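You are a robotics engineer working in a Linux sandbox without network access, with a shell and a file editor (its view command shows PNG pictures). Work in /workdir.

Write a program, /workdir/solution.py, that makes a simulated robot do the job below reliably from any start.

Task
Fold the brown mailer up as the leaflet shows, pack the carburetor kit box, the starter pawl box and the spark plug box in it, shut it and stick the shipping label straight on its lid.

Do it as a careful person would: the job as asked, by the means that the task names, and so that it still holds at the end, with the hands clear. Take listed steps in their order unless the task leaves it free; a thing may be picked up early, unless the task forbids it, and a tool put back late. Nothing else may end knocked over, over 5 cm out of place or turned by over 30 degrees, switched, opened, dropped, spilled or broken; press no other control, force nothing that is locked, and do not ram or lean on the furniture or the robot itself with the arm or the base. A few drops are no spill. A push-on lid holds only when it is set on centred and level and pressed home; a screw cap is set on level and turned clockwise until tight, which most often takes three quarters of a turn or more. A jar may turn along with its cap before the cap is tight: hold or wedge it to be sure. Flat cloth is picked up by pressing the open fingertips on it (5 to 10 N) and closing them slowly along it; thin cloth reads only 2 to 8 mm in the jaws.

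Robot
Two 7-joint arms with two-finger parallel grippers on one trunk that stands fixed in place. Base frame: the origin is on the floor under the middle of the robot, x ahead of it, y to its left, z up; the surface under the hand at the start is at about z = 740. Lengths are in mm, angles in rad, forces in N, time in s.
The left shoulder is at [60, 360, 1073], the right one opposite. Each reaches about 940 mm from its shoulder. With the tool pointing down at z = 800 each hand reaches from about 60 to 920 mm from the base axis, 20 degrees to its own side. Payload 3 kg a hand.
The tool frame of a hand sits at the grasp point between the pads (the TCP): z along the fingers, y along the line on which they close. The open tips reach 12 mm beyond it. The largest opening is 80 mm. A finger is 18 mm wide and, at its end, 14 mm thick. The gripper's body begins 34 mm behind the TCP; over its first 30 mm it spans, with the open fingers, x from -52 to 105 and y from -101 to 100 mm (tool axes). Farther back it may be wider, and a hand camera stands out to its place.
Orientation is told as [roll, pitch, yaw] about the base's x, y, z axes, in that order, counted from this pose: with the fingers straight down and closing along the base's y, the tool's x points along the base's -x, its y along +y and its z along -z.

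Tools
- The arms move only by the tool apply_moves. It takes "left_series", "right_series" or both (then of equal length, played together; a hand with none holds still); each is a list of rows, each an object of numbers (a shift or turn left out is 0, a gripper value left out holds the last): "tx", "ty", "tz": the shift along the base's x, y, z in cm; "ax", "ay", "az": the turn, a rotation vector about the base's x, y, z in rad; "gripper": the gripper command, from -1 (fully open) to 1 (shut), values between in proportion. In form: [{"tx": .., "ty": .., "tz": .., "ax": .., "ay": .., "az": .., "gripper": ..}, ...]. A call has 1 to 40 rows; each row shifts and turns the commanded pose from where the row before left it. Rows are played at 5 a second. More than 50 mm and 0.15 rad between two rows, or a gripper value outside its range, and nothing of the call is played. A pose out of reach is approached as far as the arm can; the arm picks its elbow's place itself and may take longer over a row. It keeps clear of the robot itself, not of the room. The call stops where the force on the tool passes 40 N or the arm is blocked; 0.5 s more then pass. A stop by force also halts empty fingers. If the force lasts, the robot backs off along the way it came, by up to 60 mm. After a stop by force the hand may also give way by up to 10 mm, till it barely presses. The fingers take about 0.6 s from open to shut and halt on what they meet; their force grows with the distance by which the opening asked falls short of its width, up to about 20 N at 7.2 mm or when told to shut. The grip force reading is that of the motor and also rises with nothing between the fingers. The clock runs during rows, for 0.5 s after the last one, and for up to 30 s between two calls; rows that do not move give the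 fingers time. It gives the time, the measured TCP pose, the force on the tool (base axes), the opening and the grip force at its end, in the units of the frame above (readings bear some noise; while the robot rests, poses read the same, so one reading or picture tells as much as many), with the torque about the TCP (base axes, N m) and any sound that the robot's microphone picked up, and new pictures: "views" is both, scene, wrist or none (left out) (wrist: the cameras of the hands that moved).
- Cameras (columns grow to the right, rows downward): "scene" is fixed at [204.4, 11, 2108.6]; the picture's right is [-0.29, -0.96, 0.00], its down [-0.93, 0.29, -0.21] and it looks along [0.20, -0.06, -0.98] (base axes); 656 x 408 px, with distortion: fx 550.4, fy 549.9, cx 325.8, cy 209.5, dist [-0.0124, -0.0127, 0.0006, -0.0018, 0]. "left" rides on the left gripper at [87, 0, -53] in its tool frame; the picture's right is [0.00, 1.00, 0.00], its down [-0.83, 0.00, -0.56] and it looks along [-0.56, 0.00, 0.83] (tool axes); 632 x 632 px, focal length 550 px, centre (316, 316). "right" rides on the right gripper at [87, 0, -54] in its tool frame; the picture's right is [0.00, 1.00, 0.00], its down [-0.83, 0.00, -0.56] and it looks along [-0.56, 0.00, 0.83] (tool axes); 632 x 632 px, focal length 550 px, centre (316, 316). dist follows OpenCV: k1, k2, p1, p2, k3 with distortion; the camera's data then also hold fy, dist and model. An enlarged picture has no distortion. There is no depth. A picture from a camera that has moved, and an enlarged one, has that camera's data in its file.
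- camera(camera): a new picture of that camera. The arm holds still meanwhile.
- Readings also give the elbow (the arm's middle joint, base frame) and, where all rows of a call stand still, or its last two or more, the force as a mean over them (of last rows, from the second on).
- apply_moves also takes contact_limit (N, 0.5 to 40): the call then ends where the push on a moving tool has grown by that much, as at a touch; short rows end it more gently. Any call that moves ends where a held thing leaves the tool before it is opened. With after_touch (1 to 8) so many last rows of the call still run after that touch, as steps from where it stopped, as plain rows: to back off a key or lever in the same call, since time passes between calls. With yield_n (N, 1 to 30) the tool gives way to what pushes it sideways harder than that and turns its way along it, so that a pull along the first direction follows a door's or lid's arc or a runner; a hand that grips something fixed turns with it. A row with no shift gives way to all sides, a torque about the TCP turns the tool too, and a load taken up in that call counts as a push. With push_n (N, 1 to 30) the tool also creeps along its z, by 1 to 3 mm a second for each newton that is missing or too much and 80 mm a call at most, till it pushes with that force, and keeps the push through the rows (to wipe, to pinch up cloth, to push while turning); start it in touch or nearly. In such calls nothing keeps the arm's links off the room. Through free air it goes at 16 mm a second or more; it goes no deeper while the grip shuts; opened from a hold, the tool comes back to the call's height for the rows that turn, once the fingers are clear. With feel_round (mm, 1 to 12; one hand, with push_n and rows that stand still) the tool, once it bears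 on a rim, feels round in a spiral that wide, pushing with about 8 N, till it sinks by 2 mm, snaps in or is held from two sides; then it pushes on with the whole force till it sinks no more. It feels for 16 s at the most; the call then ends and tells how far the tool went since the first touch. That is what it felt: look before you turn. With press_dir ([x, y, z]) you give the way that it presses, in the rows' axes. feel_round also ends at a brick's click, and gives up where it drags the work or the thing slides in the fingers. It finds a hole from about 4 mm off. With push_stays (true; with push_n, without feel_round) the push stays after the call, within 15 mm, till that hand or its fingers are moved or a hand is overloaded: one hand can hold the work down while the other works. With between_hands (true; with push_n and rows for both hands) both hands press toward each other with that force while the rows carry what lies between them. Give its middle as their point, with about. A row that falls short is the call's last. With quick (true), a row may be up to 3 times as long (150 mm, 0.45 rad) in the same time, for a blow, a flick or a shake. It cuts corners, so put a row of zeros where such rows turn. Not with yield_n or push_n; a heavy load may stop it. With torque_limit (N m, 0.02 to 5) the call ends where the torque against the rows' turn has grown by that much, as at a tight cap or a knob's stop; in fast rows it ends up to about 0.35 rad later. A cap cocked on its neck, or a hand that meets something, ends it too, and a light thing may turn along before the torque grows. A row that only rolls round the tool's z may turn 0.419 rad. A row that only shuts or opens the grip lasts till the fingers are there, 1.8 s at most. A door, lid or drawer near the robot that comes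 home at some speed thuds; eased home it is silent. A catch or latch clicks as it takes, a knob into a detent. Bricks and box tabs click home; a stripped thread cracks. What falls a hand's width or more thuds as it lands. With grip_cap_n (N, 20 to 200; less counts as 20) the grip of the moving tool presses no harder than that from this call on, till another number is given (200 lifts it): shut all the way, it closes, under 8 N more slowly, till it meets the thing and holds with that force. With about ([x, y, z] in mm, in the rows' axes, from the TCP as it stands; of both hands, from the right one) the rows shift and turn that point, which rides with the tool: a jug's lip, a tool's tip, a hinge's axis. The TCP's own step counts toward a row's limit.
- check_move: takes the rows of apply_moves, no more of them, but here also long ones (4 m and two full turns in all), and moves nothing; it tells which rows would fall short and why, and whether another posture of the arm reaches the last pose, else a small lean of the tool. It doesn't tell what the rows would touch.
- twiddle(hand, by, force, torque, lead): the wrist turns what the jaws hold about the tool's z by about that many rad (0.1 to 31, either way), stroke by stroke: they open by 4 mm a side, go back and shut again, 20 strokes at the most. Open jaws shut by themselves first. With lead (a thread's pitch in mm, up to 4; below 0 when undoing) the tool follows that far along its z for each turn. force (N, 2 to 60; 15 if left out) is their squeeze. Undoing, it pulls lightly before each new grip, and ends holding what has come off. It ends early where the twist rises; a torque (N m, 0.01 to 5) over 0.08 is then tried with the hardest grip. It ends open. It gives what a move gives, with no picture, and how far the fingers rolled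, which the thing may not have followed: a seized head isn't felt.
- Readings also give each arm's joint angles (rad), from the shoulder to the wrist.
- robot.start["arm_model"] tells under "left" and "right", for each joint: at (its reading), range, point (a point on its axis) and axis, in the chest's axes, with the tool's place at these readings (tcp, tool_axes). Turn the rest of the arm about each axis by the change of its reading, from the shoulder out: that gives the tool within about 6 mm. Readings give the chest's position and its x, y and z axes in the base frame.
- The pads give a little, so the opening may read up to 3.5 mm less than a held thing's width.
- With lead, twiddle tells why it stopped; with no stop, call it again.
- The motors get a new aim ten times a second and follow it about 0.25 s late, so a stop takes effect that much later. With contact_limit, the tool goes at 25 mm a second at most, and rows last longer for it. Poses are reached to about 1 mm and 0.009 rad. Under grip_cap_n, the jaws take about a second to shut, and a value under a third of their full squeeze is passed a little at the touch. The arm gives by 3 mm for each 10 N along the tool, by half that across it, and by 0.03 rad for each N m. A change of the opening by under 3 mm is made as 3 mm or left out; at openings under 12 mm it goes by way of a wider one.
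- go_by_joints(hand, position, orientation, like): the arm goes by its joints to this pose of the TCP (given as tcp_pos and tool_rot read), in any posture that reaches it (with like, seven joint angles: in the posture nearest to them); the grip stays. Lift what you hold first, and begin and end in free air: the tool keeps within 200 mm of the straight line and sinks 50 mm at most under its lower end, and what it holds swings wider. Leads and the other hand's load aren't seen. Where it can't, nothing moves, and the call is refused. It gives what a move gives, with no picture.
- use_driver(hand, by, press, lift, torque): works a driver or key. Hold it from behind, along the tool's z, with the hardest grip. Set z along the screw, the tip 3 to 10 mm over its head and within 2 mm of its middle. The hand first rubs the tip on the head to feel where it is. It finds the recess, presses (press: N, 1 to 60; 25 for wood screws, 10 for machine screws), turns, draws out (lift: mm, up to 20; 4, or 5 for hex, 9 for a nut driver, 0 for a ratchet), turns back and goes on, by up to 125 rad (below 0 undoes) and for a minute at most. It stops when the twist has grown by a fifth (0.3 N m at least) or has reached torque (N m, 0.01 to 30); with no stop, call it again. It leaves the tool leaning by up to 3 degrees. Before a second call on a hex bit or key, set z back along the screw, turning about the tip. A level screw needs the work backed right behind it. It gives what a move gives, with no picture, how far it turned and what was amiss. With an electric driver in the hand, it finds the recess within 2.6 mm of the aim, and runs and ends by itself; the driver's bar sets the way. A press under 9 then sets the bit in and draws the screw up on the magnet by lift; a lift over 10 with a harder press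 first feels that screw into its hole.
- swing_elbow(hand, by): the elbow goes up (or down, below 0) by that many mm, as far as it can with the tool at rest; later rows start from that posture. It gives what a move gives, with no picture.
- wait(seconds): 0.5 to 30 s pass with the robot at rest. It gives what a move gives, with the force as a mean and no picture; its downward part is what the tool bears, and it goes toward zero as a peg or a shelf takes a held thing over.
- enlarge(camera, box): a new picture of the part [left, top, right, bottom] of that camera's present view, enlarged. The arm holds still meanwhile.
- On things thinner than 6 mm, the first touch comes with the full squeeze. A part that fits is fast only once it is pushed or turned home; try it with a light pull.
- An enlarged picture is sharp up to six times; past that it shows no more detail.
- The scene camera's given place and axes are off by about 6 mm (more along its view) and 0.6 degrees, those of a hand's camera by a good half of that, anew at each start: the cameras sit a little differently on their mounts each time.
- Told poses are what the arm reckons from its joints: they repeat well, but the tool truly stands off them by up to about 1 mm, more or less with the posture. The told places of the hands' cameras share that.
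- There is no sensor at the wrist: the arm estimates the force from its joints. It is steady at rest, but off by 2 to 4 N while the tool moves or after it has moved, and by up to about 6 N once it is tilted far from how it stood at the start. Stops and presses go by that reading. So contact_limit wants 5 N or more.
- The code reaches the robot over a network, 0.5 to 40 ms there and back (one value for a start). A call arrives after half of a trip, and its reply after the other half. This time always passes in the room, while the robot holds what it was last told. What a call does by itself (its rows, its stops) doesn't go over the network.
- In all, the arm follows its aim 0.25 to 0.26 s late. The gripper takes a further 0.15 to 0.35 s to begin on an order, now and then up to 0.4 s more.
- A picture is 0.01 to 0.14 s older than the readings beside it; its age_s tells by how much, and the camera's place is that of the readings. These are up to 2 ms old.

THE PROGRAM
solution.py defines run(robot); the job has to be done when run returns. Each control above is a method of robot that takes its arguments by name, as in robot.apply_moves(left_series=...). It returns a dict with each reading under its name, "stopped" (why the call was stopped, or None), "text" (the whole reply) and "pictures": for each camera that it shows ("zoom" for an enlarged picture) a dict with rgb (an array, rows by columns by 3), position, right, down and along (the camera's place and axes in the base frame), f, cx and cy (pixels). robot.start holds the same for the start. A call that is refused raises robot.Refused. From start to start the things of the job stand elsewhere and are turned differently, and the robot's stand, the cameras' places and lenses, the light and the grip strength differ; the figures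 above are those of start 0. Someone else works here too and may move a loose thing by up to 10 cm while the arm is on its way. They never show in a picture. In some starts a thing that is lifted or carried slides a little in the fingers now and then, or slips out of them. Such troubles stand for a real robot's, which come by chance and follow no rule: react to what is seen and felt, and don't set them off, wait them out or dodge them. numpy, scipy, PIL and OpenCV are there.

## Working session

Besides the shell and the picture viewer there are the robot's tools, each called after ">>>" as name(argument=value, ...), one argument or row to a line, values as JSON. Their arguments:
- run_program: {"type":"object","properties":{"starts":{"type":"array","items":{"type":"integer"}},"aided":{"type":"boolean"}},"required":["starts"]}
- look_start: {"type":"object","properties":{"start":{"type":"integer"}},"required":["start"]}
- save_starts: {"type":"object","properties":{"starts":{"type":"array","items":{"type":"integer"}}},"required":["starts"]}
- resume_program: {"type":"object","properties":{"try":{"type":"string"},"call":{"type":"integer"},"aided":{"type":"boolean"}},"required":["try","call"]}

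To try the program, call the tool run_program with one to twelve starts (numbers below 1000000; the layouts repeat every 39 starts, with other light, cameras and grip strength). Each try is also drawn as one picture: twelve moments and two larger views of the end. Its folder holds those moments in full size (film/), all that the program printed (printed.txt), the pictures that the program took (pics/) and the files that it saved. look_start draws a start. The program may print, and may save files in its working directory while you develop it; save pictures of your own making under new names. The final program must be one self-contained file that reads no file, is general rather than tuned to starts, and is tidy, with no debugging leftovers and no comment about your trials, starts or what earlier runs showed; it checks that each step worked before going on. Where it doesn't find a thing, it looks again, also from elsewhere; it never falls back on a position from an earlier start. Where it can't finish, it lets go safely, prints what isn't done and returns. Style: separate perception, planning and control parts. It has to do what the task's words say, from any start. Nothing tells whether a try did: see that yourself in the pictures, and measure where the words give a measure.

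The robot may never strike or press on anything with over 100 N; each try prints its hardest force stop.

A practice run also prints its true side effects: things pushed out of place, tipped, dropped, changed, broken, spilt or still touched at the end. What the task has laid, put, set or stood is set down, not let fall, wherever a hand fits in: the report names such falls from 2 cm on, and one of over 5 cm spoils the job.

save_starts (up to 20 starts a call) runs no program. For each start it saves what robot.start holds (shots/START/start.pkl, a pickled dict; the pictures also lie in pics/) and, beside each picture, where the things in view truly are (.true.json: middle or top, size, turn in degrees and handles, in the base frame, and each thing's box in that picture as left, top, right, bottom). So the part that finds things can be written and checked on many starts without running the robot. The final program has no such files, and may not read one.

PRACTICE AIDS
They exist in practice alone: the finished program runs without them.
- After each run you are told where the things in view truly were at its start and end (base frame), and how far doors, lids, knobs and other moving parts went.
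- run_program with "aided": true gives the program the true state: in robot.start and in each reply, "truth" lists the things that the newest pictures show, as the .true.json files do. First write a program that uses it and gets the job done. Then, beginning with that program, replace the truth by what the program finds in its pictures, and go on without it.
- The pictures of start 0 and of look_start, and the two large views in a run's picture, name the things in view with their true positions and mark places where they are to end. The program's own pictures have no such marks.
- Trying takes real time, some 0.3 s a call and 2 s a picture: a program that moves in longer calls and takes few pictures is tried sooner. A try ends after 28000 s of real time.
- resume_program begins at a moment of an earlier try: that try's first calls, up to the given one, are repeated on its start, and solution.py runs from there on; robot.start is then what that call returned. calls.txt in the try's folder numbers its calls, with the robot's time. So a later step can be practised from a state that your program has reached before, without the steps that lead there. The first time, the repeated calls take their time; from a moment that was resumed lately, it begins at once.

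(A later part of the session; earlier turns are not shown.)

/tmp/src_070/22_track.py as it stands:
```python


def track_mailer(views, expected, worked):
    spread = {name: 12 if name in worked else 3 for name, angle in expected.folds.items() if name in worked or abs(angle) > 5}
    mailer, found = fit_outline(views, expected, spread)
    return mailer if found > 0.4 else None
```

```bash
cd /workdir; cat src/22_track.py
```

```text
def panel_sides():
    """Every panel as eight half planes: their outward normals and their offsets."""
    corners = np.array([np.resize(panel.outline, (9, 2)) for panel in PANELS.values()])
    normals = np.diff(corners, axis=1)[..., ::-1] * (1, -1)
    normals *= np.sign((normals * (corners[:, :8] - corners.mean(1, keepdims=True))).sum(2, keepdims=True))
    normals /= np.linalg.norm(normals, axis=2, keepdims=True)
    return normals, (normals * corners[:, :8]).sum(2)


SIDE_NORMALS, SIDE_OFFSETS = panel_sides()


def panel_gaps(points):
    """For each panel, how far points in its plane lie outside it; negative inside."""
    return (points[..., :2] @ SIDE_NORMALS.transpose(0, 2, 1) - SIDE_OFFSETS[:, None]).max(2)


def outline_samples():
    """Points along the outline of every panel: the panel's index, the point, and the outward normal."""
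    samples = []
    for index, panel in enumerate(PANELS.values()):
        for start, end, normal in zip(panel.outline, np.roll(panel.outline, -1, 0), SIDE_NORMALS[index]):
            count = int(np.linalg.norm(end - start) / 8)
            samples += [(index, (*start + (end - start) * (k + 0.5) / count, 0), (*normal, 0)) for k in range(count)]
    return [np.array(column) for column in zip(*samples)]


EDGE_PANEL, EDGE_POINT, EDGE_OUTWARD = outline_samples()


class Edges:
    """The outline samples of a mailer in the base frame."""

    def __init__(self, mailer):
        self.turns, self.shifts = map(np.array, zip(*mailer.placements().values()))
        turns = self.turns[EDGE_PANEL]
        self.points = (turns @ EDGE_POINT[..., None])[..., 0] + self.shifts[EDGE_PANEL]
        self.outward, self.normals = (turns @ EDGE_OUTWARD[..., None])[..., 0], turns[..., 2]

    def _in_panels(self, points):
        return (points - self.shifts[:, None]) @ self.turns

    def seen_from(self, eye):
        """Which samples are neither hidden by a panel nor on a crease that is still flat."""
        eye, points, beyond = map(self._in_panels, (eye[None], self.points, self.points + 2.5 * self.outward))
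        behind = points[..., 2] * np.sign(eye[..., 2]) < -2
        crossing = eye + (points - eye) * eye[..., 2:] / (eye[..., 2:] - points[..., 2:] + 1e-9)
        flat = (abs(beyond[..., 2]) < 1.1) & (panel_gaps(beyond) < 0)
        return ~np.any(behind & (panel_gaps(crossing) < 2) | flat, 0)


def draw_mailer(view, polygons, shrink):
    mask = np.zeros(view.clear[::shrink, ::shrink].shape, np.float32)
    for polygon in polygons:
        if view.depth(polygon).min() > 10:
            cv2.fillConvexPoly(mask, np.round(view.project(polygon) * 16 / shrink).astype(np.int32), 1, shift=4)
    return mask


class Matches(NamedTuple):
    """Outline samples, where a view shows their edges, and how clearly."""

    index: np.ndarray
    face: np.ndarray
    pixel: np.ndarray
    across: np.ndarray
    strength: np.ndarray

    def misses(self, view, edges):
        points = edges.points[self.index] + edges.normals[self.index] * self.face[:, None]
        return ((view.project(points) - self.pixel) * self.across).sum(1)


def match_edges(view, mailer, reach):
    """Look for the mailer's edges within `reach` mm of where they are expected."""
    edges = Edges(mailer)
    pixels = view.project(edges.points)
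    scale = view.focal[0] / np.maximum(view.depth(edges.points), 1)[:, None]
    along = view.project(edges.points + np.cross(edges.outward, edges.normals)) - pixels
    across = along[:, ::-1] * (1, -1) / (np.linalg.norm(along, axis=1, keepdims=True) + 1e-9) * scale
    sides = view.sample(draw_mailer(view, mailer.polygons().values(), 2),
                        (pixels[:, None] + across[:, None] * [[-4], [4]]) / 2)
    outward = sides[:, 0] - sides[:, 1]
    outer = abs(outward) > 0.9
    across *= np.where(outward < 0, -1, 1)[:, None]
    face = CARD / 2 * np.sign(np.where(outer, ((view.project(edges.points + edges.normals) - pixels) * across).sum(1),
                                       ((view.position - edges.points) * edges.normals).sum(1)))
    pixels = view.project(edges.points + edges.normals * face[:, None])

    offsets = np.arange(-reach - 2, reach + 2.1, 0.5)
    lines = pixels[:, None] + across[:, None] * offsets[:, None]
    in_sight = (edges.seen_from(view.position) & (view.sample(view.clear, lines).min(1) > 0.9)
                & (scale[:, 0] > 0.6) & (scale[:, 0] < 12) & (np.linalg.norm(along, axis=1) > 0.3 * scale[:, 0]))
    tone, card = (np.mean([view.sample(image, lines + along[:, None] * shift) for shift in (-3, -1, 1, 3)], 0)
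                  for image in (view.tone, view.card))
    step = np.linalg.norm(cv2.filter2D(tone, -1, vec(1, 1, 1, 0, -1, -1, -1)[None] / 3), axis=2)
    drop = cv2.filter2D(card, -1, vec(1, 1, 1, 1, 0, -1, -1, -1, -1)[None] / 4)
    strength = np.sqrt(step / 0.22) + 3 * outer[:, None] * drop
    best = 4 + np.argmax((strength * (1 - 0.4 * (offsets / reach) ** 2))[:, 4:-4], 1)
    before, peak, after = (strength[np.arange(len(best)), best + shift] for shift in (-1, 0, 1))
    offset = offsets[best] + np.clip(0.25 * (after - before) / np.maximum(2 * peak - before - after, 1e-3), -0.5, 0.5)
    index = np.flatnonzero(in_sight)
    return Matches(index, face[index], (pixels + across * offset[:, None])[index], (across / scale ** 2)[index],
                   (np.clip(2 * peak - 1, 0, 1) * np.where(outer, 1, 0.8))[index])


CAMERA_SPREAD = {"scene": vec(6, 6, 9, 0.6, 0.6, 0.6),
                 "left": vec(3.5, 3.5, 3.5, 0.4, 0.4, 0.4),
                 "right": vec(3.5, 3.5, 3.5, 0.4, 0.4, 0.4)}


class Fit(NamedTuple):
    """A fitted mailer, and for each edge point that should be in sight, its panel and whether it was found."""

    mailer: Mailer
    panels: np.ndarray
    found: np.ndarray

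    @property
    def share(self):
        return self.found.sum() / max(len(self.found), 30)

    @property
    def support(self):
        return np.sum(self.found - 0.45)

    def explains(self, creases):
        return np.sum(self.found[np.isin(self.panels, [1 + CREASES.index(name) for name in creases])] - 0.85) > -2


def fit_outline(views, mailer, spread, camera_errors=None, reaches=(9, 5, 3)):
    """Move the mailer, and the creases named in `spread`, till its edges lie on the pictures.

    With `camera_errors` given, the errors of those cameras are fitted too, in place.
    """
    creases, cameras = list(spread), list(camera_errors or ())
    sigma = np.concatenate([(8, 8, 4), list(spread.values()), *(CAMERA_SPREAD[name] for name in cameras)])
    prior = np.concatenate([mailer[:3], [mailer.folds[name] for name in creases], np.zeros(6 * len(cameras))])

    def unpack(values):
        for name, error in zip(cameras, values[3 + len(creases):].reshape(-1, 6)):
            camera_errors[name] = error
        for view in views:
            if view.camera in cameras:
                view.correct(camera_errors[view.camera])
        return Mailer(*values[:3], mailer.folds).folded(dict(zip(creases, values[3:])))

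    def misses(values):
        edges = Edges(unpack(values))
        return np.concatenate([found.misses(view, edges) for view, found in zip(views, matches)])

    values = prior.copy()
    for reach in reaches:
        matches = [match_edges(view, unpack(values), reach) for view in views]
        strength, miss = np.concatenate([found.strength for found in matches]), misses(values)
        jacobian = np.array([(misses(values + step) - miss) / 0.01 for step in np.diag(sigma * 0.01)]).T
        change = np.zeros(len(values))
        for tolerance in reach * vec(1, 0.5, 0.4, 0.4):
            weight = 0.05 * strength / (1 + ((miss + jacobian @ change) / tolerance) ** 2) ** 2
            change = np.linalg.solve((jacobian.T * weight) @ jacobian + np.eye(len(values)),
                                     (prior - values) / sigma - (jacobian.T * weight) @ miss)
        values = values + change * sigma
    return Fit(unpack(values), EDGE_PANEL[np.concatenate([found.index for found in matches])],
               (abs(misses(values)) < 2) & (strength > 0.25))


class Silhouettes:
    """Rates a mailer by the lit card that it covers in some views, less the grey that it covers, in square cm."""

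    SHRINK = 4

    def __init__(self, views, middle):
        self.views, self.maps = views, []
        for view in views:
            warmth, brightness = (view.tone[..., 0] - view.tone[..., 2]) / CARD_WARMTH, view.tone[..., 1]
            evidence = ((abs(warmth - 1.03) < 0.3) & (brightness > -0.75)).astype(np.float32) - (abs(warmth) < 0.5)
            cell = self.SHRINK * max(view.depth(middle), 200) / view.focal[0] / 10
            blurred = cv2.blur(evidence * view.clear, (self.SHRINK, self.SHRINK))
            self.maps.append(blurred[::self.SHRINK, ::self.SHRINK] * cell ** 2)

    def score(self, mailer):
        polygons = mailer.polygons().values()
        return sum(np.vdot(draw_mailer(view, polygons, self.SHRINK), evidence)
                   for view, evidence in zip(self.views, self.maps))

    def best_place(self, mailer):
        """The mailer, moved step by step to where it fits best."""
        best = self.score(mailer)
        for step in (40, 20, 10, 5, 2.5):
            for _ in range(8):
                middle = mailer.corners.mean(0)
                moves = [Mailer(*(middle + shift + rotation(Z, turn) @ (mailer.frame.origin - middle))[:2],
                                mailer.yaw + turn, mailer.folds)
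                         for way in (step, -step) for shift, turn in ((way * X, 0), (way * Y, 0), (0, way / 2.5))]
                scores = [self.score(move) for move in moves]
                if max(scores) <= best:
                    break
                best, mailer = max(scores), moves[np.argmax(scores)]
        return mailer

    def other_folds(self, fit, options):
        """The options that fit best, where the edges or the silhouette speak against the present folds."""
        gains = vec(*(self.score(fit.mailer.folded(folds)) for folds in options)) - self.score(fit.mailer)
        least = 4 if fit.explains(options[0]) else -6
        return [options[index] for index in np.argsort(-gains)[:9] if gains[index] > least]


STRIP = ("outer wall", "wall top", "inner wall")
FOLD_OPTIONS = [[{"back wall": wall, "lid": lid} for wall in range(0, 91, 10) for lid in range(-40, 91, 10)],
                *[[{f"{hand} {part}": angle for part, angle in zip(STRIP, (outer, curl, curl))}
                   for outer in range(0, 91, 10) for curl in range(0, 91, 15)] for hand in HANDS],
                *[[{crease: angle} for angle in range(-30 * crease.endswith("wing"), 106, 15)] for crease in CREASES
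                  if crease.endswith(("front wall", "ear", "wing", "flap"))]]


def track_mailer(views, expected, doubtful):
    """The mailer as the views show it, or None; the `doubtful` creases may be far from their expected angles."""
    def fitted(guess, *reaches):
        spread = {crease: 12 if crease in doubtful else 3 for crease, angle in guess.folds.items() if abs(angle) > 5}
        return fit_outline(views, guess, spread, reaches=(*reaches, 9, 5, 3))

    silhouettes = Silhouettes(views, expected.frame.origin)
    fit = fitted(expected)
    for _ in range(2):
        if fit.share < 0.6:
            guesses = (fit.mailer, silhouettes.best_place(expected._replace(folds=fit.mailer.folds)))
            fit = max(fit, *(fitted(guess, 18) for guess in guesses), key=lambda other: other.support)
        placed = fit.share >= 0.6
        for options in FOLD_OPTIONS:
            if not options[0].keys().isdisjoint(doubtful):
                others = [fitted(fit.mailer.folded(folds)) for folds in silhouettes.other_folds(fit, options)]
                fit = max([fit, *others], key=lambda other: other.support + silhouettes.score(other.mailer) / 4
                          + 6 * (other is fit))
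        if placed:
            break
    return fit.mailer if fit.share > 0.45 else None
```

```bash
cd /workdir; cat src/50_job.py
```

```text
# ======================================================================================
# The job
# ======================================================================================

ENDS = {-1: "front", 1: "back"}
LID_CREASES = ("back wall", "lid", "tuck flap")
ATTEMPTS = 6


class Step(NamedTuple):
    name: str
    action: object
    creases: tuple = ()


class Workplace:
    """What is known of the things on the table, and the motions that several steps share."""

    def __init__(self, robot):
        self.arms = Arms(robot)
        self.eyes = Eyes(self.arms)
        self.mailer = self.edge = self.end = self.label = self.places = None
        self.boxes = {}
        self.views = []                  # the newest pictures of the mailer
        self.clicks_before = {}          # how many clicks had been heard when each side was begun
        self.load = None                 # the hand that holds a box, and that box's name
        self.nip = None                  # how the right hand holds the label
        self.laid_with = None            # how it held the label that it has laid
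        self.label_print = None

    def frame(self, hand):
        return self.mailer.frame.of(hand)

    def fold(self, crease):
        return self.mailer.folds[crease]

    @property
    def feeder(self):
        return self.label.outline(FEEDER)

    @property
    def free_hands(self):
        return [hand for hand in HANDS if hand not in (self.nip and "right", self.load and self.load[0])]

    # ---- looking

    def look(self, worked=None):
        """Find the mailer anew; `worked` gives the expected angles of creases that have moved."""
        expected = self.mailer.folded(worked or {})
        self.views = self.eyes.around(expected)
        mailer = track_mailer(self.views, expected, worked or {})
        if mailer is None:
            raise Failed("the mailer is not where it was expected")
        self.mailer = mailer

    def look_again(self, creases):
        """Find the mailer after a mishap, from more and more places."""
        self.views = [self.eyes.take("scene"), *self.eyes.around(self.mailer)]
        for hand, target in itertools.product(self.free_hands, (self.mailer[:2], (self.edge + 250, 0))):
            mailer = track_mailer(self.views, self.mailer, creases)
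            if mailer:
                self.mailer = mailer
                return
            self.views += self.view_from(hand, target, 90, 330)
            self.arms.travel(hand, rest_pose(hand))
        raise Failed("the mailer is nowhere to be seen")

    def confirm(self):
        """Make sure, just before touching it, that the mailer has not been moved."""
        seen = track_mailer(self.eyes.around(self.mailer), self.mailer, {})
        if seen and np.any(abs(wrap(vec(*seen[:3]) - self.mailer[:3])) > (6, 6, 3.5)):
            self.mailer = seen
            raise Failed("the mailer has been moved")

    def check(self, crease, least):
        if self.fold(crease) < least:
            raise Failed(f"the {crease} stays at {self.fold(crease):.0f} degrees")

    def view_from(self, hand, target, turn, height=260):
        self.arms.travel(hand, viewing_pose(hand, target, turn, height))
        return [self.eyes.take(hand), self.eyes.take("scene")]

    def search(self, finder, views, hand):
        """What `finder` finds in the views, or else in new ones from all over this hand's side."""
        found = finder(views)
        for x, y in itertools.product((480, 700), (430, 230)):
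            if found is None:
                views = views + self.view_from(hand, (x, -SIDE[hand] * y), 90, 300)
                found = finder(views)
        if found is None:
            raise Failed("it is nowhere to be seen")
        return found

    # ---- getting about, and holding the mailer

    def stand_by(self, *hands):
        for hand in hands:
            pose = standby_pose(hand, self.mailer, self.arms.aim[hand].width)
            if np.linalg.norm(pose.p - self.arms.aim[hand].p) > 15:
                self.arms.travel(hand, pose)

    def go_round(self, hand, pose, ready_for=None):
        """Travel to a pose, round the lid once that may stand up."""
        path = round_the_lid(hand, self.mailer, self.arms.aim[hand], pose)
        self.arms.travel(hand, *path if self.fold("front wall") > 20 else [pose], ready_for=ready_for)

    def press(self, hand, pose, force, confirmed=False):
        """Hold the card down; `pose` has the fingertips at the table's height."""
        self.arms.travel(hand, pose + 125 * Z)
        if not confirmed:
            self.confirm()
        self.arms.go(hand, *[pose + height * Z for height in (90, 60, 40, 29, 22)])
        self.arms.hold_down(hand, force)

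    def pinch(self, hand, across=0):
        """Take the front wall; returns the frame in which the hand holds it."""
        frame = self.frame(hand).moved(-across)
        self.arms.travel(hand, wall_pinch(frame, 40, height=120), swivel=40)
        self.confirm()
        self.arms.go(hand, wall_pinch(frame, 40, height=70), wall_pinch(frame, 36), step=15)
        self.arms.go(hand, *[wall_pinch(frame, width) for width in (18, 18, 8, 8, 8, 0, 0, 0, 0)])
        if not 1.5 < self.arms.width(hand) < 4.5:
            raise Failed("the fingers missed the front wall")
        self.arms.forget_trail()
        return frame

    def unpinch(self, hand, frame):
        self.arms.go(hand, *[wall_pinch(frame, 30)] * 4, wall_pinch(frame, 30, height=130), step=25)
        self.arms.forget_trail()

    def is_at(self, place):
        return np.linalg.norm(vec(*place) - self.mailer[:2]) < 12 and abs(wrap(self.mailer.yaw + 90)) < 4

    def shift(self, hand, frame, place):
        """Slide the pinched mailer along the table; returns the frame in which the hand now holds it."""
        if self.is_at(place):
            return frame
        goal = Mailer(*place, -90, self.mailer.folds)
        frame = goal.frame.of(hand).moved(*self.frame(hand).local(frame.origin)[:2])
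        self.arms.go(hand, wall_pinch(frame, 0), step=8, turn=2, carrying=True)
        self.arms.forget_trail()
        self.mailer = goal
        return frame

    def bring_to(self, place, tolerance=30):
        """Slide the mailer, by its front wall, back to a place that it has strayed far from."""
        if np.linalg.norm(vec(*place) - self.mailer[:2]) > tolerance or abs(wrap(self.mailer.yaw + 90)) > 8:
            self.stand_by(*HANDS)
            held = self.pinch("right", FAR_PINCH if min(place[1], self.mailer.y) < 90 else 0)
            self.unpinch("right", self.shift("right", held, place))
            self.stand_by("right")
            self.look()

    def set_down(self, hand, box, pose_at):
        """Lower the held box till it touches, and let go; `pose_at` takes a height and an opening."""
        self.arms.go(hand, pose_at(0, box.size[1] - 8), step=5, contact_limit=8, carrying=True)
        above = self.arms.aim[hand].p[2] - pose_at(0, 0).p[2]
        if above > box.size[2] + 12:
            raise Failed("the box is held up on its way down")
        self.load = None
        self.arms.release(hand, box.size[1] + 12)
        self.arms.go(hand, pose_at(125, box.size[1] + 12), step=25)

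    def set_on_table(self, hand, name, box):
        self.go_round(hand, box_grasp(hand, box, 60, -8), ready_for=box_grasp(hand, box, 0, -8))
        self.set_down(hand, box, lambda above, width: box_grasp(hand, box, above, width - box.size[1]))
        self.boxes[name] = box

    # ---- mishaps

    def put_back(self):
        """Set a box that is still in the hand down where it was taken."""
        if self.load:
            hand, name = self.load
            if abs(self.arms.width(hand) - self.boxes[name].size[1]) < 5.5:
                self.arms.lift(hand, max(TABLE + 125 - self.arms.aim[hand].p[2], 15))
                self.set_on_table(hand, name, self.boxes[name])
            self.load = None

    def relieve(self, hand):
        self.arms.resume_from_measured(hand)
        if self.arms.force(hand)[2] > 9:
            self.arms.go(hand, self.arms.aim[hand] + 12 * Z)

    def let_go(self, hand):
        self.arms.release(hand, min(self.arms.width(hand) + 24, 80))
        if self.arms.aim[hand].p[2] < TABLE + 130:
            self.arms.go(hand, self.arms.aim[hand].drawn_back(70), step=15)

    def withdraw(self, hand):
        if self.arms.width(hand) < 15:
            raise Failed(f"the {hand} hand does not open")
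        self.arms.lift(hand, max(TABLE + 190 - self.arms.aim[hand].p[2], 15))
        if self.mailer:
            self.go_round(hand, standby_pose(hand, self.mailer, self.arms.aim[hand].width))
        else:
            self.arms.unfold(hand, rest_pose(hand))

    def back_off(self, blocked):
        """Get the hands clear of the work, as far as each part of that can be done; what they carry stays held."""
        def attempt(action, *arguments):
            try:
                action(*arguments)
            except Failed as failure:
                print(f"Backing off: {failure}")

        attempt(self.arms.retrace if blocked and not self.load else self.put_back)
        outer_first = sorted(self.free_hands, key=lambda hand: self.arms.aim[hand].p[1] * SIDE[hand])
        for hand in outer_first:
            attempt(self.relieve, hand)
            attempt(self.let_go, hand)
        for hand in outer_first:
            attempt(self.withdraw, hand)


class Job(Workplace):
    """The steps of the job. Each checks its result, and can be begun again after `back_off`."""

    def steps(self):
        do = functools.partial
        return [Step("find the things", self.survey),
                Step("slide the blank to the table's edge", self.place_blank),
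                Step("fold the front wall up", self.fold_front_wall, ("front wall",)),
                Step("raise the lid", self.raise_lid, LID_CREASES),
                Step("fold the back wall up", self.fold_back_wall, LID_CREASES),
                *[Step(f"fold the {hand} {ENDS[end]} ear in", do(self.fold_ear, hand, end),
                       (f"{hand} {ENDS[end]} ear",)) for hand in ("right", "left") for end in (1, -1)],
                *[Step(f"roll the {hand} side in", do(self.roll_side, hand),
                       ("back wall", *(f"{hand} {part}" for part in STRIP))) for hand in HANDS],
                *[Step(f"pack the {name}", do(self.pack, name)) for name in BOX_SIZES],
                *[Step(f"fold the {hand} lid wing in", do(self.fold_wing, hand), ("lid", f"{hand} lid wing"))
                  for hand in HANDS],
                Step("fold the tuck flap", self.fold_flap, LID_CREASES[1:]),
                Step("shut the lid", self.shut_lid, (*LID_CREASES[1:], "left lid wing", "right lid wing")),
                Step("stick the label on the lid", self.stick_label)]

    # ---- finding the things, and sliding the blank

    def survey(self):
        for hand in HANDS:
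            self.arms.unfold(hand, rest_pose(hand))
        views = [self.eyes.take(camera) for camera in ("scene", *HANDS)]
        blank = self.search(find_blank, views, "left")
        views += [self.eyes.close_up(blank.corners), *self.view_from("left", (650, 370), 0, 300)]
        for hand in HANDS:
            for turn in (0, 180):
                views += self.view_from(hand, place_of(blank)[:2], turn)
            self.arms.travel(hand, rest_pose(hand))
        blank = self.eyes.calibrate(views, blank)
        if blank is None:
            raise Failed("the pictures of the blank do not agree")
        self.edge, self.end = find_table_edge(views), find_table_end(views)
        self.arms.kinematics["left"].wall = self.end
        self.label = self.search(find_label, views, "right")
        for name in BOX_SIZES:
            self.boxes[name] = self.search(lambda views: find_box(views, name, self.edge), views, "left")
        self.mailer = blank

    def place_blank(self):
        self.places = plan_work_places(self.edge, self.feeder, self.mailer.y)
        for _ in range(12):
            path = plan_slide(place_of(self.mailer), self.places, self.edge, self.end, self.feeder,
                              self.boxes.values())
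            hindering = np.flatnonzero(boxes_in_the_way(path, self.places, self.boxes.values()))
            if len(hindering):
                self.park_box(list(self.boxes)[hindering[0]], path)
            elif np.all(abs(path[-1] - path[0]) < (6, 15, 3)):
                return
            else:
                self.stroke(path)
        raise Failed("the blank does not follow the hands")

    def stroke(self, path):
        """Slide the blank under both hands, along as much of the path as they can follow."""
        count, grasp = plan_stroke(path, self.edge, self.feeder)
        if count < 2:
            raise Failed("the hands find no place on the blank")
        hovering = pressing_poses(path[0], grasp, 150)
        pressing = [pressing_poses(place, grasp, 0.5) for place in path[:count]]
        for hand in sorted(HANDS, key=lambda hand: -np.linalg.norm(hovering[hand].p - self.arms.aim[OTHER[hand]].p)):
            self.arms.travel(hand, hovering[hand])
        self.look()
        if np.linalg.norm(wrap(place_of(self.mailer) - path[0])) > 8:
            return
        self.arms.move({hand: [pressing[0][hand] + height * Z for height in (110, 70, 40, 22, 12, 6, 3, 0, 0)]
                        for hand in HANDS})
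        with contextlib.suppress(Blocked):                # where the card catches, the stroke ends early
            self.arms.move({hand: [poses[hand] for poses in (*pressing[1:], pressing[-1])] for hand in HANDS}, step=7)
        gaps = [sum(np.linalg.norm(poses[hand].p - self.arms.aim[hand].p) for hand in HANDS) for poses in pressing]
        self.arms.move({hand: [self.arms.aim[hand] + height * Z for height in (12, 160)] for hand in HANDS})
        self.arms.forget_trail()
        self.mailer = blank_at(path[np.argmin(gaps)])
        self.look()

    # ---- the small boxes

    def other_boxes(self, name):
        return [box for other, box in self.boxes.items() if other != name]

    def find_box_again(self, name):
        """The box as seen from close above it, and the hand that stands there."""
        for _ in range(4):
            hand = "left" if self.boxes[name].y > self.mailer.y - 100 else "right"
            lookout = box_lookout(hand, self.boxes[name], self.edge)
            far = np.linalg.norm(self.arms.aim[hand].p[:2] - lookout.p[:2]) > 110
            (self.go_round if far else self.arms.travel)(hand, lookout, ready_for=lookout + -110 * Z)
            views = [self.eyes.take(hand), self.eyes.take("scene")]
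            self.boxes = {other: find_box(views, other, self.edge) or box for other, box in self.boxes.items()}
            box = self.boxes[name] = self.search(lambda views: find_box(views, name, self.edge), views, hand)
            if np.linalg.norm(box_lookout(hand, box, self.edge).p - self.arms.aim[hand].p) < 25:
                return box, hand
< truncated lines 314-472 >
...   ((250, 110), (250, 100), (250, 90), (250, 80), (242, 65), (224, 65))]},
                       step=10, turn=4, carrying=True)
        self.arms.move({other: [wall_pinch(held, 0, roll) for roll in (8, 4, 0)],
                        hand: [under_strip(frame, u, 65) for u in (223, 220, 216)]}, turn=2, carrying=True)
        self.arms.go(hand, *[on_side(frame, *key) for key in SIDE_RAISING], step=8)

    def square_back_wall(self, hand):
        """Press on a back ear's top edge, which draws the back wall upright; returns the way to let it go."""
        frame, wall = self.frame(hand), self.fold("back wall")
        self.arms.travel(hand, on_ear_top(frame, wall, 70) + frame.way(0, -25), on_ear_top(frame, wall, 35))
        self.arms.go(hand, on_ear_top(frame, wall, 8), step=9)
        self.arms.bear(hand, 14, push_stays=True)
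        offset = self.arms.aim[hand].p - on_ear_top(frame, wall).p
        self.arms.bear(hand, 14, *[on_ear_top(frame, angle) + offset for angle in (*np.linspace(wall, 90, 8)[1:], 90)],
                       push_stays=True)
        return [on_ear_top(frame, angle, above) + offset for angle, above in ((85, 3), (80, 8), (80, 90))]

    def lock_side(self, hand):
        """Squeeze the doubled wall, and press it down with the palm till its tabs snap in."""
        frame, clicks = self.frame(hand), self.arms.clicks
        for height in (33, 29, 37):
            self.arms.go(hand, *[squeezing(frame, height, width) for width in (31, 31, 26, 22, 18, 14, 14, 14, 14)],
                         step=7, turn=5)
            self.arms.go(hand, frame.pose(98, 0, 28.5, width=14), *[round_side(frame, 28.5, 0)] * 5, turn=5)
            if 7 < self.arms.width(hand) < 11.5:
                break
            self.arms.grip(hand, 24)
        else:
            raise Failed("the inner wall does not come down")
        for play in (12, 13.5, 13.5):
            self.arms.go(hand, *[round_side(frame, height, 7) for height in (25, 22, 20, 19, 19, 19, 17.5, 17.5)])
            self.arms.go(hand, *[round_side(frame, 17.5, play)] * 5)
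            if self.arms.clicks > clicks:
                break
            self.arms.go(hand, *[round_side(frame, 28.5, play)] * 2, *[round_side(frame, 28.5, 0)] * 5, step=6)
        self.arms.go(hand, *[self.arms.aim[hand].grip(80)] * 4, frame.pose(110, 0, 40, width=80),
                     frame.pose(110, 0, 130, width=80), frame.pose(170, -10, 150, width=80), step=25)

    def heed_click(self, hand):
        """The click of its tabs tells more surely than the pictures that a side's inner wall is home."""
        outer, top, inner = (f"{hand} {part}" for part in STRIP)
        if self.arms.clicks > self.clicks_before.setdefault(hand, self.arms.clicks) and self.fold(outer) > 82:
            self.mailer = self.mailer.folded({top: 87, inner: 92})

    def is_locked(self, hand):
        outer, top, inner = (self.fold(f"{hand} {part}") for part in STRIP)
        return outer > 82 and top + inner > 160

    def roll_side(self, hand):
        other, (outer, top, inner) = OTHER[hand], [f"{hand} {part}" for part in STRIP]
        self.heed_click(hand)
        if self.is_locked(hand):
            return
        first = not self.is_locked(other)
        self.bring_to(self.places.sides)
        self.arms.travel(hand, under_strip(self.frame(hand), 255, 135))
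        held = self.pinch(other)
        self.look()
        self.raise_side(hand, held)
        if first:
            self.arms.go(hand, *[on_side(self.frame(hand), *key) for key in SIDE_CREASING], step=10)
            self.unpinch(other, held)
            letting_go = self.square_back_wall(other)
            self.look({"back wall": 91, outer: 39, top: 2, inner: 2})
        self.arms.go(hand, *[on_side(self.frame(hand), *key) for key in (SIDE_RAISING[-1], *SIDE_OVER_EARS)],
                     step=7, turn=5)
        if first:
            self.arms.go(other, *letting_go, step=20)
        self.arms.go(hand, *[on_side(self.frame(hand), *key) for key in SIDE_DOWN], step=5, turn=5)
        self.lock_side(hand)
        if not first:
            self.unpinch(other, held)
        self.stand_by(hand, other)
        self.look({"back wall": 85, outer: 90, top: 90, inner: 90})
        self.heed_click(hand)
        if not self.is_locked(hand):
            raise Failed("the inner wall has not locked")

    # ---- the lid

    def pinch_flap(self, hand, outward):
        frame = self.frame(hand)
        pinch = functools.partial(flap_pinch, frame, outward, Lid.of(self.mailer), self.fold("tuck flap"))
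        self.arms.travel(hand, pinch(100, 50) + frame.way(90, -30), pinch(85, 50), swivel=40)
        self.confirm()
        self.arms.go(hand, pinch(30, 50), step=15)
        self.arms.go(hand, *[pinch(30, width) for width in (20, 20, 0, 0, 0, 0, 0)])
        if not 1.5 < self.arms.width(hand) < 4.5:
            raise Failed("the fingers missed the tuck flap")

    def release_flap(self, hand):
        opened = self.arms.aim[hand].grip(40)
        self.arms.go(hand, *[opened] * 4, opened.drawn_back(60), step=20)
        self.arms.go(hand, opened.drawn_back(70) + self.frame(hand).way(130, -20))

    def fold_wing(self, hand):
        self.stand_by(*HANDS)
        self.bring_to(self.places.packing)
        wing, frame, lid = f"{hand} lid wing", self.frame(hand), Lid.of(self.mailer)
        first = self.fold(wing) - 18
        self.pinch_flap(OTHER[hand], 15)
        self.arms.travel(hand, on_wing(frame, lid, first, 90) + frame.way(40, -20), on_wing(frame, lid, first, 60),
                         swivel=62)
        self.arms.go(hand, on_wing(frame, lid, first), step=15)
        self.arms.go(hand, *[on_wing(frame, lid, angle) for angle in range(0, 151, 15) if angle > first], step=9)
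        self.arms.wait(5)
        self.arms.go(hand, *[on_wing(frame, lid, angle) for angle in (130, 110, 90, 75)],
                     on_wing(frame, lid, 75, 70), step=14)
        self.arms.go(hand, self.arms.aim[hand] + frame.way(110, -60))
        self.stand_by(hand)
        self.release_flap(OTHER[hand])
        self.stand_by(OTHER[hand])
        self.look({wing: 88, "lid": self.fold("lid")})
        self.check(wing, 73)

    def hold_rim(self, hand):
        frame = self.frame(hand)
        self.arms.travel(hand, rim_holder(frame, 120) + frame.way(20, -10), swivel=40)
        self.confirm()
        self.arms.go(hand, rim_holder(frame, 80), step=9)
        self.arms.hold_down(hand, 22, 8)

    def fold_flap(self):
        hand, holder = lid_hands(self.mailer)
        frame, lid, first = self.frame(hand), Lid.of(self.mailer), self.fold("tuck flap")
        self.hold_rim(holder)
        self.pinch_flap(hand, -10)
        pinch = functools.partial(flap_pinch, frame, -10, radius=30, width=0)
        self.arms.go(hand, *[pinch(lid.at(np.interp(flap - first, (0, 50), (lid.slope, 47))), flap)
                             for flap in range(10, 111, 10) if flap > first])
        self.arms.wait(4)
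        self.arms.go(hand, *[pinch(lid.at(slope), flap) for slope, flap in ((49, 100), (52, 85), (56, 68))])
        opened = self.arms.aim[hand].grip(36)
        self.arms.go(hand, *[opened] * 4, opened.drawn_back(55), step=20)
        self.look({"lid": 56 - lid.wall, "tuck flap": 65})
        self.check("tuck flap", 45)

    def tuck_in(self, hand):
        """Swing the lid down with its flap held folded, till the flap is behind the front wall."""
        frame, lid = self.frame(hand), Lid(90, Lid.of(self.mailer).slope)
        flap = np.clip(self.fold("tuck flap"), 52, 70)
        self.arms.travel(hand, peg(frame, lid.at(max(lid.slope, 85)), flap, 25, 60), peg(frame, lid, flap, 25, 45),
                         peg(frame, lid, flap, 25, 20), swivel=40)
        slopes = np.linspace(lid.slope, np.clip(135, lid.slope, lid.slope + 18), 4)
        self.arms.go(hand, *[peg(frame, lid.at(slope), angle, loose) for slope, angle, loose in
                             zip(slopes, (flap, 85, 100, 114), (25, 16, 8, 2))], step=8)
        self.arms.go(hand, *[peg(frame, lid.at(slope), 116) for slope in (100, 110, 120, 130, 140, 150, 155, 160)
                             if slope > slopes[-1]], step=9)
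        pegged = self.arms.aim[hand]
        _, v, z = frame.local(pegged.p + pegged.axes @ vec(0, -SIDE[hand] * pegged.width / 2, TIP))
        self.arms.go(hand, on_lid(frame, v - 1, z - 1, 18, pegged.width), on_lid(frame, v - 3, z - 3, 14),
                     on_lid(frame, -28, 80, 10), step=4, turn=5)

    def shut_lid(self):
        hand, holder = lid_hands(self.mailer)
        if self.arms.force(holder)[2] < 9:
            self.hold_rim(holder)
        frame = self.frame(hand)
        if Lid.of(self.mailer).slope < 156:
            self.tuck_in(hand)
        else:
            self.arms.travel(hand, on_lid(frame, -32, 150))
        self.arms.go(hand, on_lid(frame, -32, 72), step=4)
        self.arms.go(hand, on_lid(frame, -32, 65), step=2)
        self.arms.go(hand, on_lid(frame, -32, 140), step=20)
        self.arms.lift(holder, 80)
        self.stand_by(*HANDS)
        self.look({"back wall": 90, "lid": 90, "tuck flap": 90})
        if Lid.of(self.mailer).slope < 170:
            raise Failed("the lid stays open")

    # ---- the label

    def take_label(self):
        """Nip the label by the end that overhangs the feeder."""
        self.arms.travel("right", viewing_pose("right", self.label.origin[:2], 90, 230))
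        view, expected = self.eyes.take("right"), self.label
        frame = self.label = self.search(find_label, [view, self.eyes.take("scene")], "right")
        if np.linalg.norm(frame.origin - expected.origin) > 25:
            raise Failed("the label feeder has been moved")
        self.label_print = print_map(view, frame.origin, frame.axes)
        nip = plan_nip(self.arms.kinematics["right"], frame)
        v, z = -50 + 14 * sin(nip.lean), -14 * cos(nip.lean) - 3
        width = (4 - z) / sin(nip.lean)
        self.arms.travel("right", nip.pose(frame, -45, 110, width), ready_for=nip.pose(frame, -40, -13))
        offset = find_print(self.eyes.take("right"), self.label_print, frame.origin, frame.axes)
        if offset is None or abs(offset).max() > 5:
            raise Failed("the label feeder has been moved")
        self.arms.go("right", nip.pose(frame, v - 22, z + 30, width), nip.pose(frame, v - 22, z, width), step=20)
        self.arms.go("right", nip.pose(frame, v, z, width), step=6)
        self.arms.go("right", nip.pose(frame, v, z + 9, width), nip.pose(frame, v, z + 14, width / 2),
                     *[nip.pose(frame, v + 2, z + 18)] * 4, step=5)
        self.arms.go("right", *[nip.pose(frame, *place) for place in ((-30, 30), (-15, 70), (-5, 130))], step=12)
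        if find_print(self.eyes.take("right"), self.label_print, frame.origin, frame.axes) is not None:
            raise Failed("the label stays on the feeder")
        self.nip = nip

    def show_label(self):
        """Hold the label over the lid, and see how it sits in the fingers."""
        place = label_place(self.mailer)
        self.stand_by("left")
        shown = self.nip.pose(place, *LABEL_SHOWN)
        self.arms.travel("right", uncramped("right", self.arms.aim["right"].toward(shown, 0.35)), shown,
                         ready_for=self.nip.pose(place, *LABEL_LAID))
        self.look()
        self.arms.travel("left", dabbing(place, 112, 170, 15), ready_for=dabbing(place, LABEL_PINNED, 0))
        middle, axes = self.nip.label_at(place, *LABEL_SHOWN)
        offset = find_print(self.eyes.take("left"), self.label_print, middle, axes, LABEL_SAG)
        self.nip = None if offset is None else self.nip.slid(*offset)
        if self.nip is None:
            raise Failed("the label is not in the fingers")
        self.confirm()

    def lay_label(self):
        """Lay the far end first. The glue holds on to the lower finger, so the left hand pins the label down."""
        if self.nip is None:
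            self.take_label()
        self.show_label()
        place, nipped = label_place(self.mailer), self.nip.pose
        self.arms.go("right", nipped(place, -7, 90), step=15)
        self.nip, self.laid_with = None, self.nip
        self.arms.go("right", *[nipped(place, *spot) for spot in ((-7, 75), (-17, 50), LABEL_LAID)], step=8)
        self.arms.go("left", dabbing(place, 80, 62), *[dabbing(place, LABEL_PINNED, height) for height in (14, 2)],
                     step=20)
        self.arms.hold_down("left", 14, 8)
        self.arms.go("right", *[nipped(place, *spot, 16) for spot in (*[LABEL_LAID] * 4, (-67, 16), (-97, 40))], step=7)
        self.arms.lift("right", 110)
        self.arms.grip("right", 0)       # a label that has come away with the finger is nipped again
        self.stand_by("right")

    def press_label(self):
        """Dab the label down from the end that sticks already."""
        place = label_place(self.mailer)
        if self.arms.aim["left"].p[2] > place.origin[2] + 40:
            self.arms.travel("left", dabbing(place, LABEL_PINNED, 85))
        for v in (22, 7, -8, -21, -32, -42):
            self.arms.go("left", self.arms.aim["left"] + 12 * Z, dabbing(place, v, 1), step=15)
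            self.arms.bear("left", 8)
        self.arms.lift("left", 100)
        self.stand_by("left")

    def label_offset(self):
        """How far the label on the lid is from its place (across, along, turn); None if it is not there."""
        self.look()
        place = label_place(self.mailer)
        offsets = (find_print(view, self.label_print, place.origin, place.axes, reach=40) for view in self.views)
        return next((offset for offset in offsets if offset is not None), None)

    def stick_label(self):
        if self.laid_with is None:
            self.lay_label()
        self.press_label()
        offset = self.label_offset()
        if offset is None:
            self.nip, self.laid_with = self.laid_with, None
            raise Failed("the label is not on the lid")
        if np.any(abs(offset) > (28, 11, 6)):
            raise Failed("the label is askew or off the lid's edge")


def carry_out(job, steps):
    """Do the steps in turn, each with a few attempts; returns those that are not done."""
    for index, step in enumerate(steps):
        for attempt in range(ATTEMPTS):
            try:
                if attempt and job.mailer:
                    job.put_back()
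                    job.look_again(step.creases)
                job.arms.forget_trail()
                step.action()
                break
            except Failed as failure:
                print(f"Trying to {step.name}: {failure}")
                if attempt == ATTEMPTS - 1:
                    job.nip = None
                job.back_off(isinstance(failure, Blocked))
        else:
            return steps[index:]
    return []


def run(robot):
    job = Job(robot)
    undone = carry_out(job, job.steps())
    print("Not done: " + "; ".join(step.name for step in undone) if undone else "The job is done.")
```

```bash
cd /workdir; sed -n 312,475p src/50_job.py
```

```text
            if np.linalg.norm(box_lookout(hand, box, self.edge).p - self.arms.aim[hand].p) < 25:
                return box, hand
        raise Failed(f"the {name} does not keep still")

    def draw_box(self, hand, name):
        """Draw a box, under the fingertips, to where the hand gets round it."""
        shift = plan_drawing(hand, self.boxes[name], self.other_boxes(name), self.mailer, self.edge, self.end)
        on_top = drawing_pose(hand, self.boxes[name], shift)
        self.arms.travel(hand, on_top + 115 * Z)
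        self.arms.go(hand, *[on_top + height * Z for height in (80, 45, 22, 10, 4, 0, -2.5)])
        self.arms.go(hand, *[on_top + (shift - 2.5 * Z)] * 2, step=8)
        self.arms.lift(hand, 115)
        self.boxes[name] = self.boxes[name].shifted(shift)

    def pick_box(self, name):
        """Lift a box; returns the hand that holds it."""
        for _ in range(5):
            box, hand = self.find_box_again(name)
            if max(overreach(hand, box, self.edge), crowding(hand, box, self.other_boxes(name), self.mailer)) > 0:
                self.draw_box(hand, name)
                continue
            self.arms.go(hand, *[box_grasp(hand, box, above, GRIP_PLAY) for above in (80, 28)], step=25)
            if not self.arms.go(hand, box_grasp(hand, box, 0, GRIP_PLAY), step=5, contact_limit=8):
                self.arms.grip_gently(hand, box.size[1] - 8)
                if abs(self.arms.width(hand) - box.size[1]) < 5:
                    self.load = hand, name
                    self.arms.go(hand, box_grasp(hand, box, 105, -8), step=22, carrying=True)
                    return hand
                self.arms.release(hand, box.size[1] + GRIP_PLAY)
            self.arms.lift(hand, 100)
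        raise Failed(f"the fingers do not get hold of the {name}")

    def park_box(self, name, path):
        spot = plan_parking(self.boxes[name], self.other_boxes(name), path, self.places, self.edge, self.end)
        if spot is None:
            raise Failed(f"there is no room for the {name}")
        for hand in HANDS:
            self.arms.travel(hand, rest_pose(hand))
        self.set_on_table(self.pick_box(name), name, self.boxes[name]._replace(x=spot.x, y=spot.y))

    def pack(self, name):
        if not box_in_mailer(self.views, name, self.mailer):
            self.bring_to(self.places.packing)
            hand = self.pick_box(name)
            box, pose_at = self.boxes[name], functools.partial(packing_pose, self.mailer.frame, name)
            self.go_round(hand, pose_at(95, box.size[1] - 8))
            self.confirm()
            self.set_down(hand, box, pose_at)
            self.look()
            if not box_in_mailer(self.views, name, self.mailer):
                raise Failed(f"the {name} is not in the mailer")
        del self.boxes[name]

    # ---- the front and back walls

    def fold_front_wall(self):
        if abs(self.mailer.x - self.edge - 100) > 9 or abs(wrap(self.mailer.yaw + 90)) > 5:
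            self.place_blank()
        aside = np.clip(self.mailer.y - np.interp(self.mailer.x, (360, 440), (25, -80)), -40, 32)
        frame = self.frame("right").moved(aside)
        outside = behind(frame, -1, WALL_CREASE + WALL + 12, 0, 28)
        self.stand_by("left")
        self.arms.travel("right", outside + 110 * Z, ready_for=on_wall(frame, -1, 70))
        self.press("left", self.frame("left").pose(-aside, 21, 0, 180, (14, 26)), 27)
        self.arms.go("right", *[outside + height * Z for height in (75, 45, 28, 20)])
        if self.arms.go("right", outside + -12 * Z, step=5, contact_limit=7):
            self.edge -= 16
            raise Failed("the blank does not overhang the table")
        self.arms.go("right", *[under_front_wall(frame, angle) for angle in (0, 8, 18, 30, 42, 52)],
                     *[on_wall(frame, -1, angle) for angle in range(70, 151, 10)], step=8)
        self.arms.wait(6)
        self.arms.go("right", *[on_wall(frame, -1, angle) for angle in (125, 100, 70)], step=15)
        self.arms.lift("right", 90)
        self.arms.lift("left", 130)
        self.arms.travel("left", scoop(self.frame("left"), 125, 150))
        self.look({"front wall": 84})
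        self.check("front wall", 72)

    def hold_base(self):
        self.press("right", self.frame("right").pose(-20, -30, 0, 0, (0, -14)), 25, confirmed=True)

    def raise_lid(self):
        """Tip the blank to get a finger under the tuck flap, and swing that up."""
        if self.fold("back wall") > 30:
            return
        self.arms.travel("left", scoop(self.frame("left"), 125, 150))
        held = self.shift("right", self.pinch("right", FAR_PINCH), self.places.back)
        self.look()
        frame, tipped = self.frame("left"), functools.partial(tipping_blank, self.frame("right"), wall_pinch(held, 0))
        self.arms.move({"right": [tipped(angle) for angle in (4, 8, 12, 15, 15, 15)],
                        "left": [scoop(frame, *place) for place in
                                 ((120, 130), (115, 110), (108, 90), (100, 70), (90, 14), (60, 12))]},
                       step=10, turn=4, carrying=True)
        self.arms.move({"right": [tipped(angle) for angle in (10, 5, 2, 0)],
                        "left": [scoop(frame, 62, 14), *[scoop_swing(frame, angle) for angle in (12, 16, 21)]]},
                       step=7, turn=2.5, carrying=True)
        self.unpinch("right", held)
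        self.hold_base()
        self.arms.go("left", *[scoop_swing(frame, angle) for angle in range(25, 91, 5)], step=10)
        self.arms.wait(4)
        self.arms.go("left", *[behind_flap(frame.moved(32), angle) for angle in (86, 75, 65, 55, 46, 37)], step=15)
        self.look({"back wall": 44})
        self.check("back wall", 30)

    def fold_back_wall(self):
        if self.fold("back wall") > 60:
            return
        if self.arms.force("right")[2] < 9:
            self.bring_to(self.places.back, 17)
            self.hold_base()
        frame = self.frame("left").moved(32)
        way = way_behind_lid(frame, self.fold("back wall"))
        if np.linalg.norm(way[0].p - self.arms.aim["left"].p) > 70:
            del way[0]
            self.go_round("left", way[0] + 50 * Z)
        self.arms.go("left", *way, step=15)
        self.arms.go("left", *[on_wall(frame, 1, angle) for angle in (80, 90, 100, 110, 120, 130, 140, 145, 150)],
                     step=5)
        self.arms.wait(10)
        self.arms.go("left", *[on_wall(frame, 1, angle) for angle in (130, 110, 90, 70)],
                     behind(frame, 1, 162, 45, 30), leanest("left", lambda lean: behind(frame, 1, 222, 160, lean), 20),
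                     step=12)
        self.arms.go("left", self.arms.aim["left"] + frame.way(230, -20, 20))
        self.arms.lift("right", 140)
        self.stand_by("right", "left")
        self.look({"back wall": 75, "lid": -22})
        self.check("back wall", 60)

    # ---- the ears and the sides

    def fold_ear(self, hand, end):
        self.bring_to(self.places.sides)
        other, ear = OTHER[hand], f"{hand} {ENDS[end]} ear"
        frame, wall, first = self.frame(hand), self.fold(f"{ENDS[end]} wall"), self.fold(ear) - 8
        start = on_ear(frame, end, wall, first, 7)
        self.arms.travel(hand, start.drawn_back(130), swivel=55 if end > 0 else 30)
        if end > 0:
            self.press(other, strip_holder(self.frame(other), 0), 12)
        else:
            held = self.pinch(other)
            self.arms.go(other, wall_pinch(held, 0) + -3.5 * Z)
        self.arms.go(hand, *[start.drawn_back(distance) for distance in (95, 60, 36, 20, 9, 0)])
        self.arms.go(hand, *[on_ear(frame, end, wall, angle) for angle in range(0, 151, 15) if angle > first], step=8)
        self.arms.wait(6)
        self.arms.go(hand, *[on_ear(frame, end, wall, angle) for angle in (130, 110, 90, 70)],
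                     on_ear(frame, end, wall, 70, 6), step=12)
        self.arms.go(hand, self.arms.aim[hand].drawn_back(65), step=25)
        self.stand_by(hand)
        if end > 0:
            self.arms.lift(other, 130)
        else:
            self.unpinch(other, held)
        self.look({ear: 88, "back wall": min(self.fold("back wall"), 68)})
        self.check(ear, 72)

    def raise_side(self, hand, held):
        """The other hand tips the mailer, so that a finger gets under the side strip."""
        frame, other = self.frame(hand), OTHER[hand]
        self.arms.move({other: [wall_pinch(held, 0, roll) for roll in (4, 8, 12, 12, 12, 12)],
                        hand: [under_strip(frame, *place) for place in
                               ((250, 110), (250, 100), (250, 90), (250, 80), (242, 65), (224, 65))]},
                       step=10, turn=4, carrying=True)
        self.arms.move({other: [wall_pinch(held, 0, roll) for roll in (8, 4, 0)],
                        hand: [under_strip(frame, u, 65) for u in (223, 220, 216)]}, turn=2, carrying=True)
```

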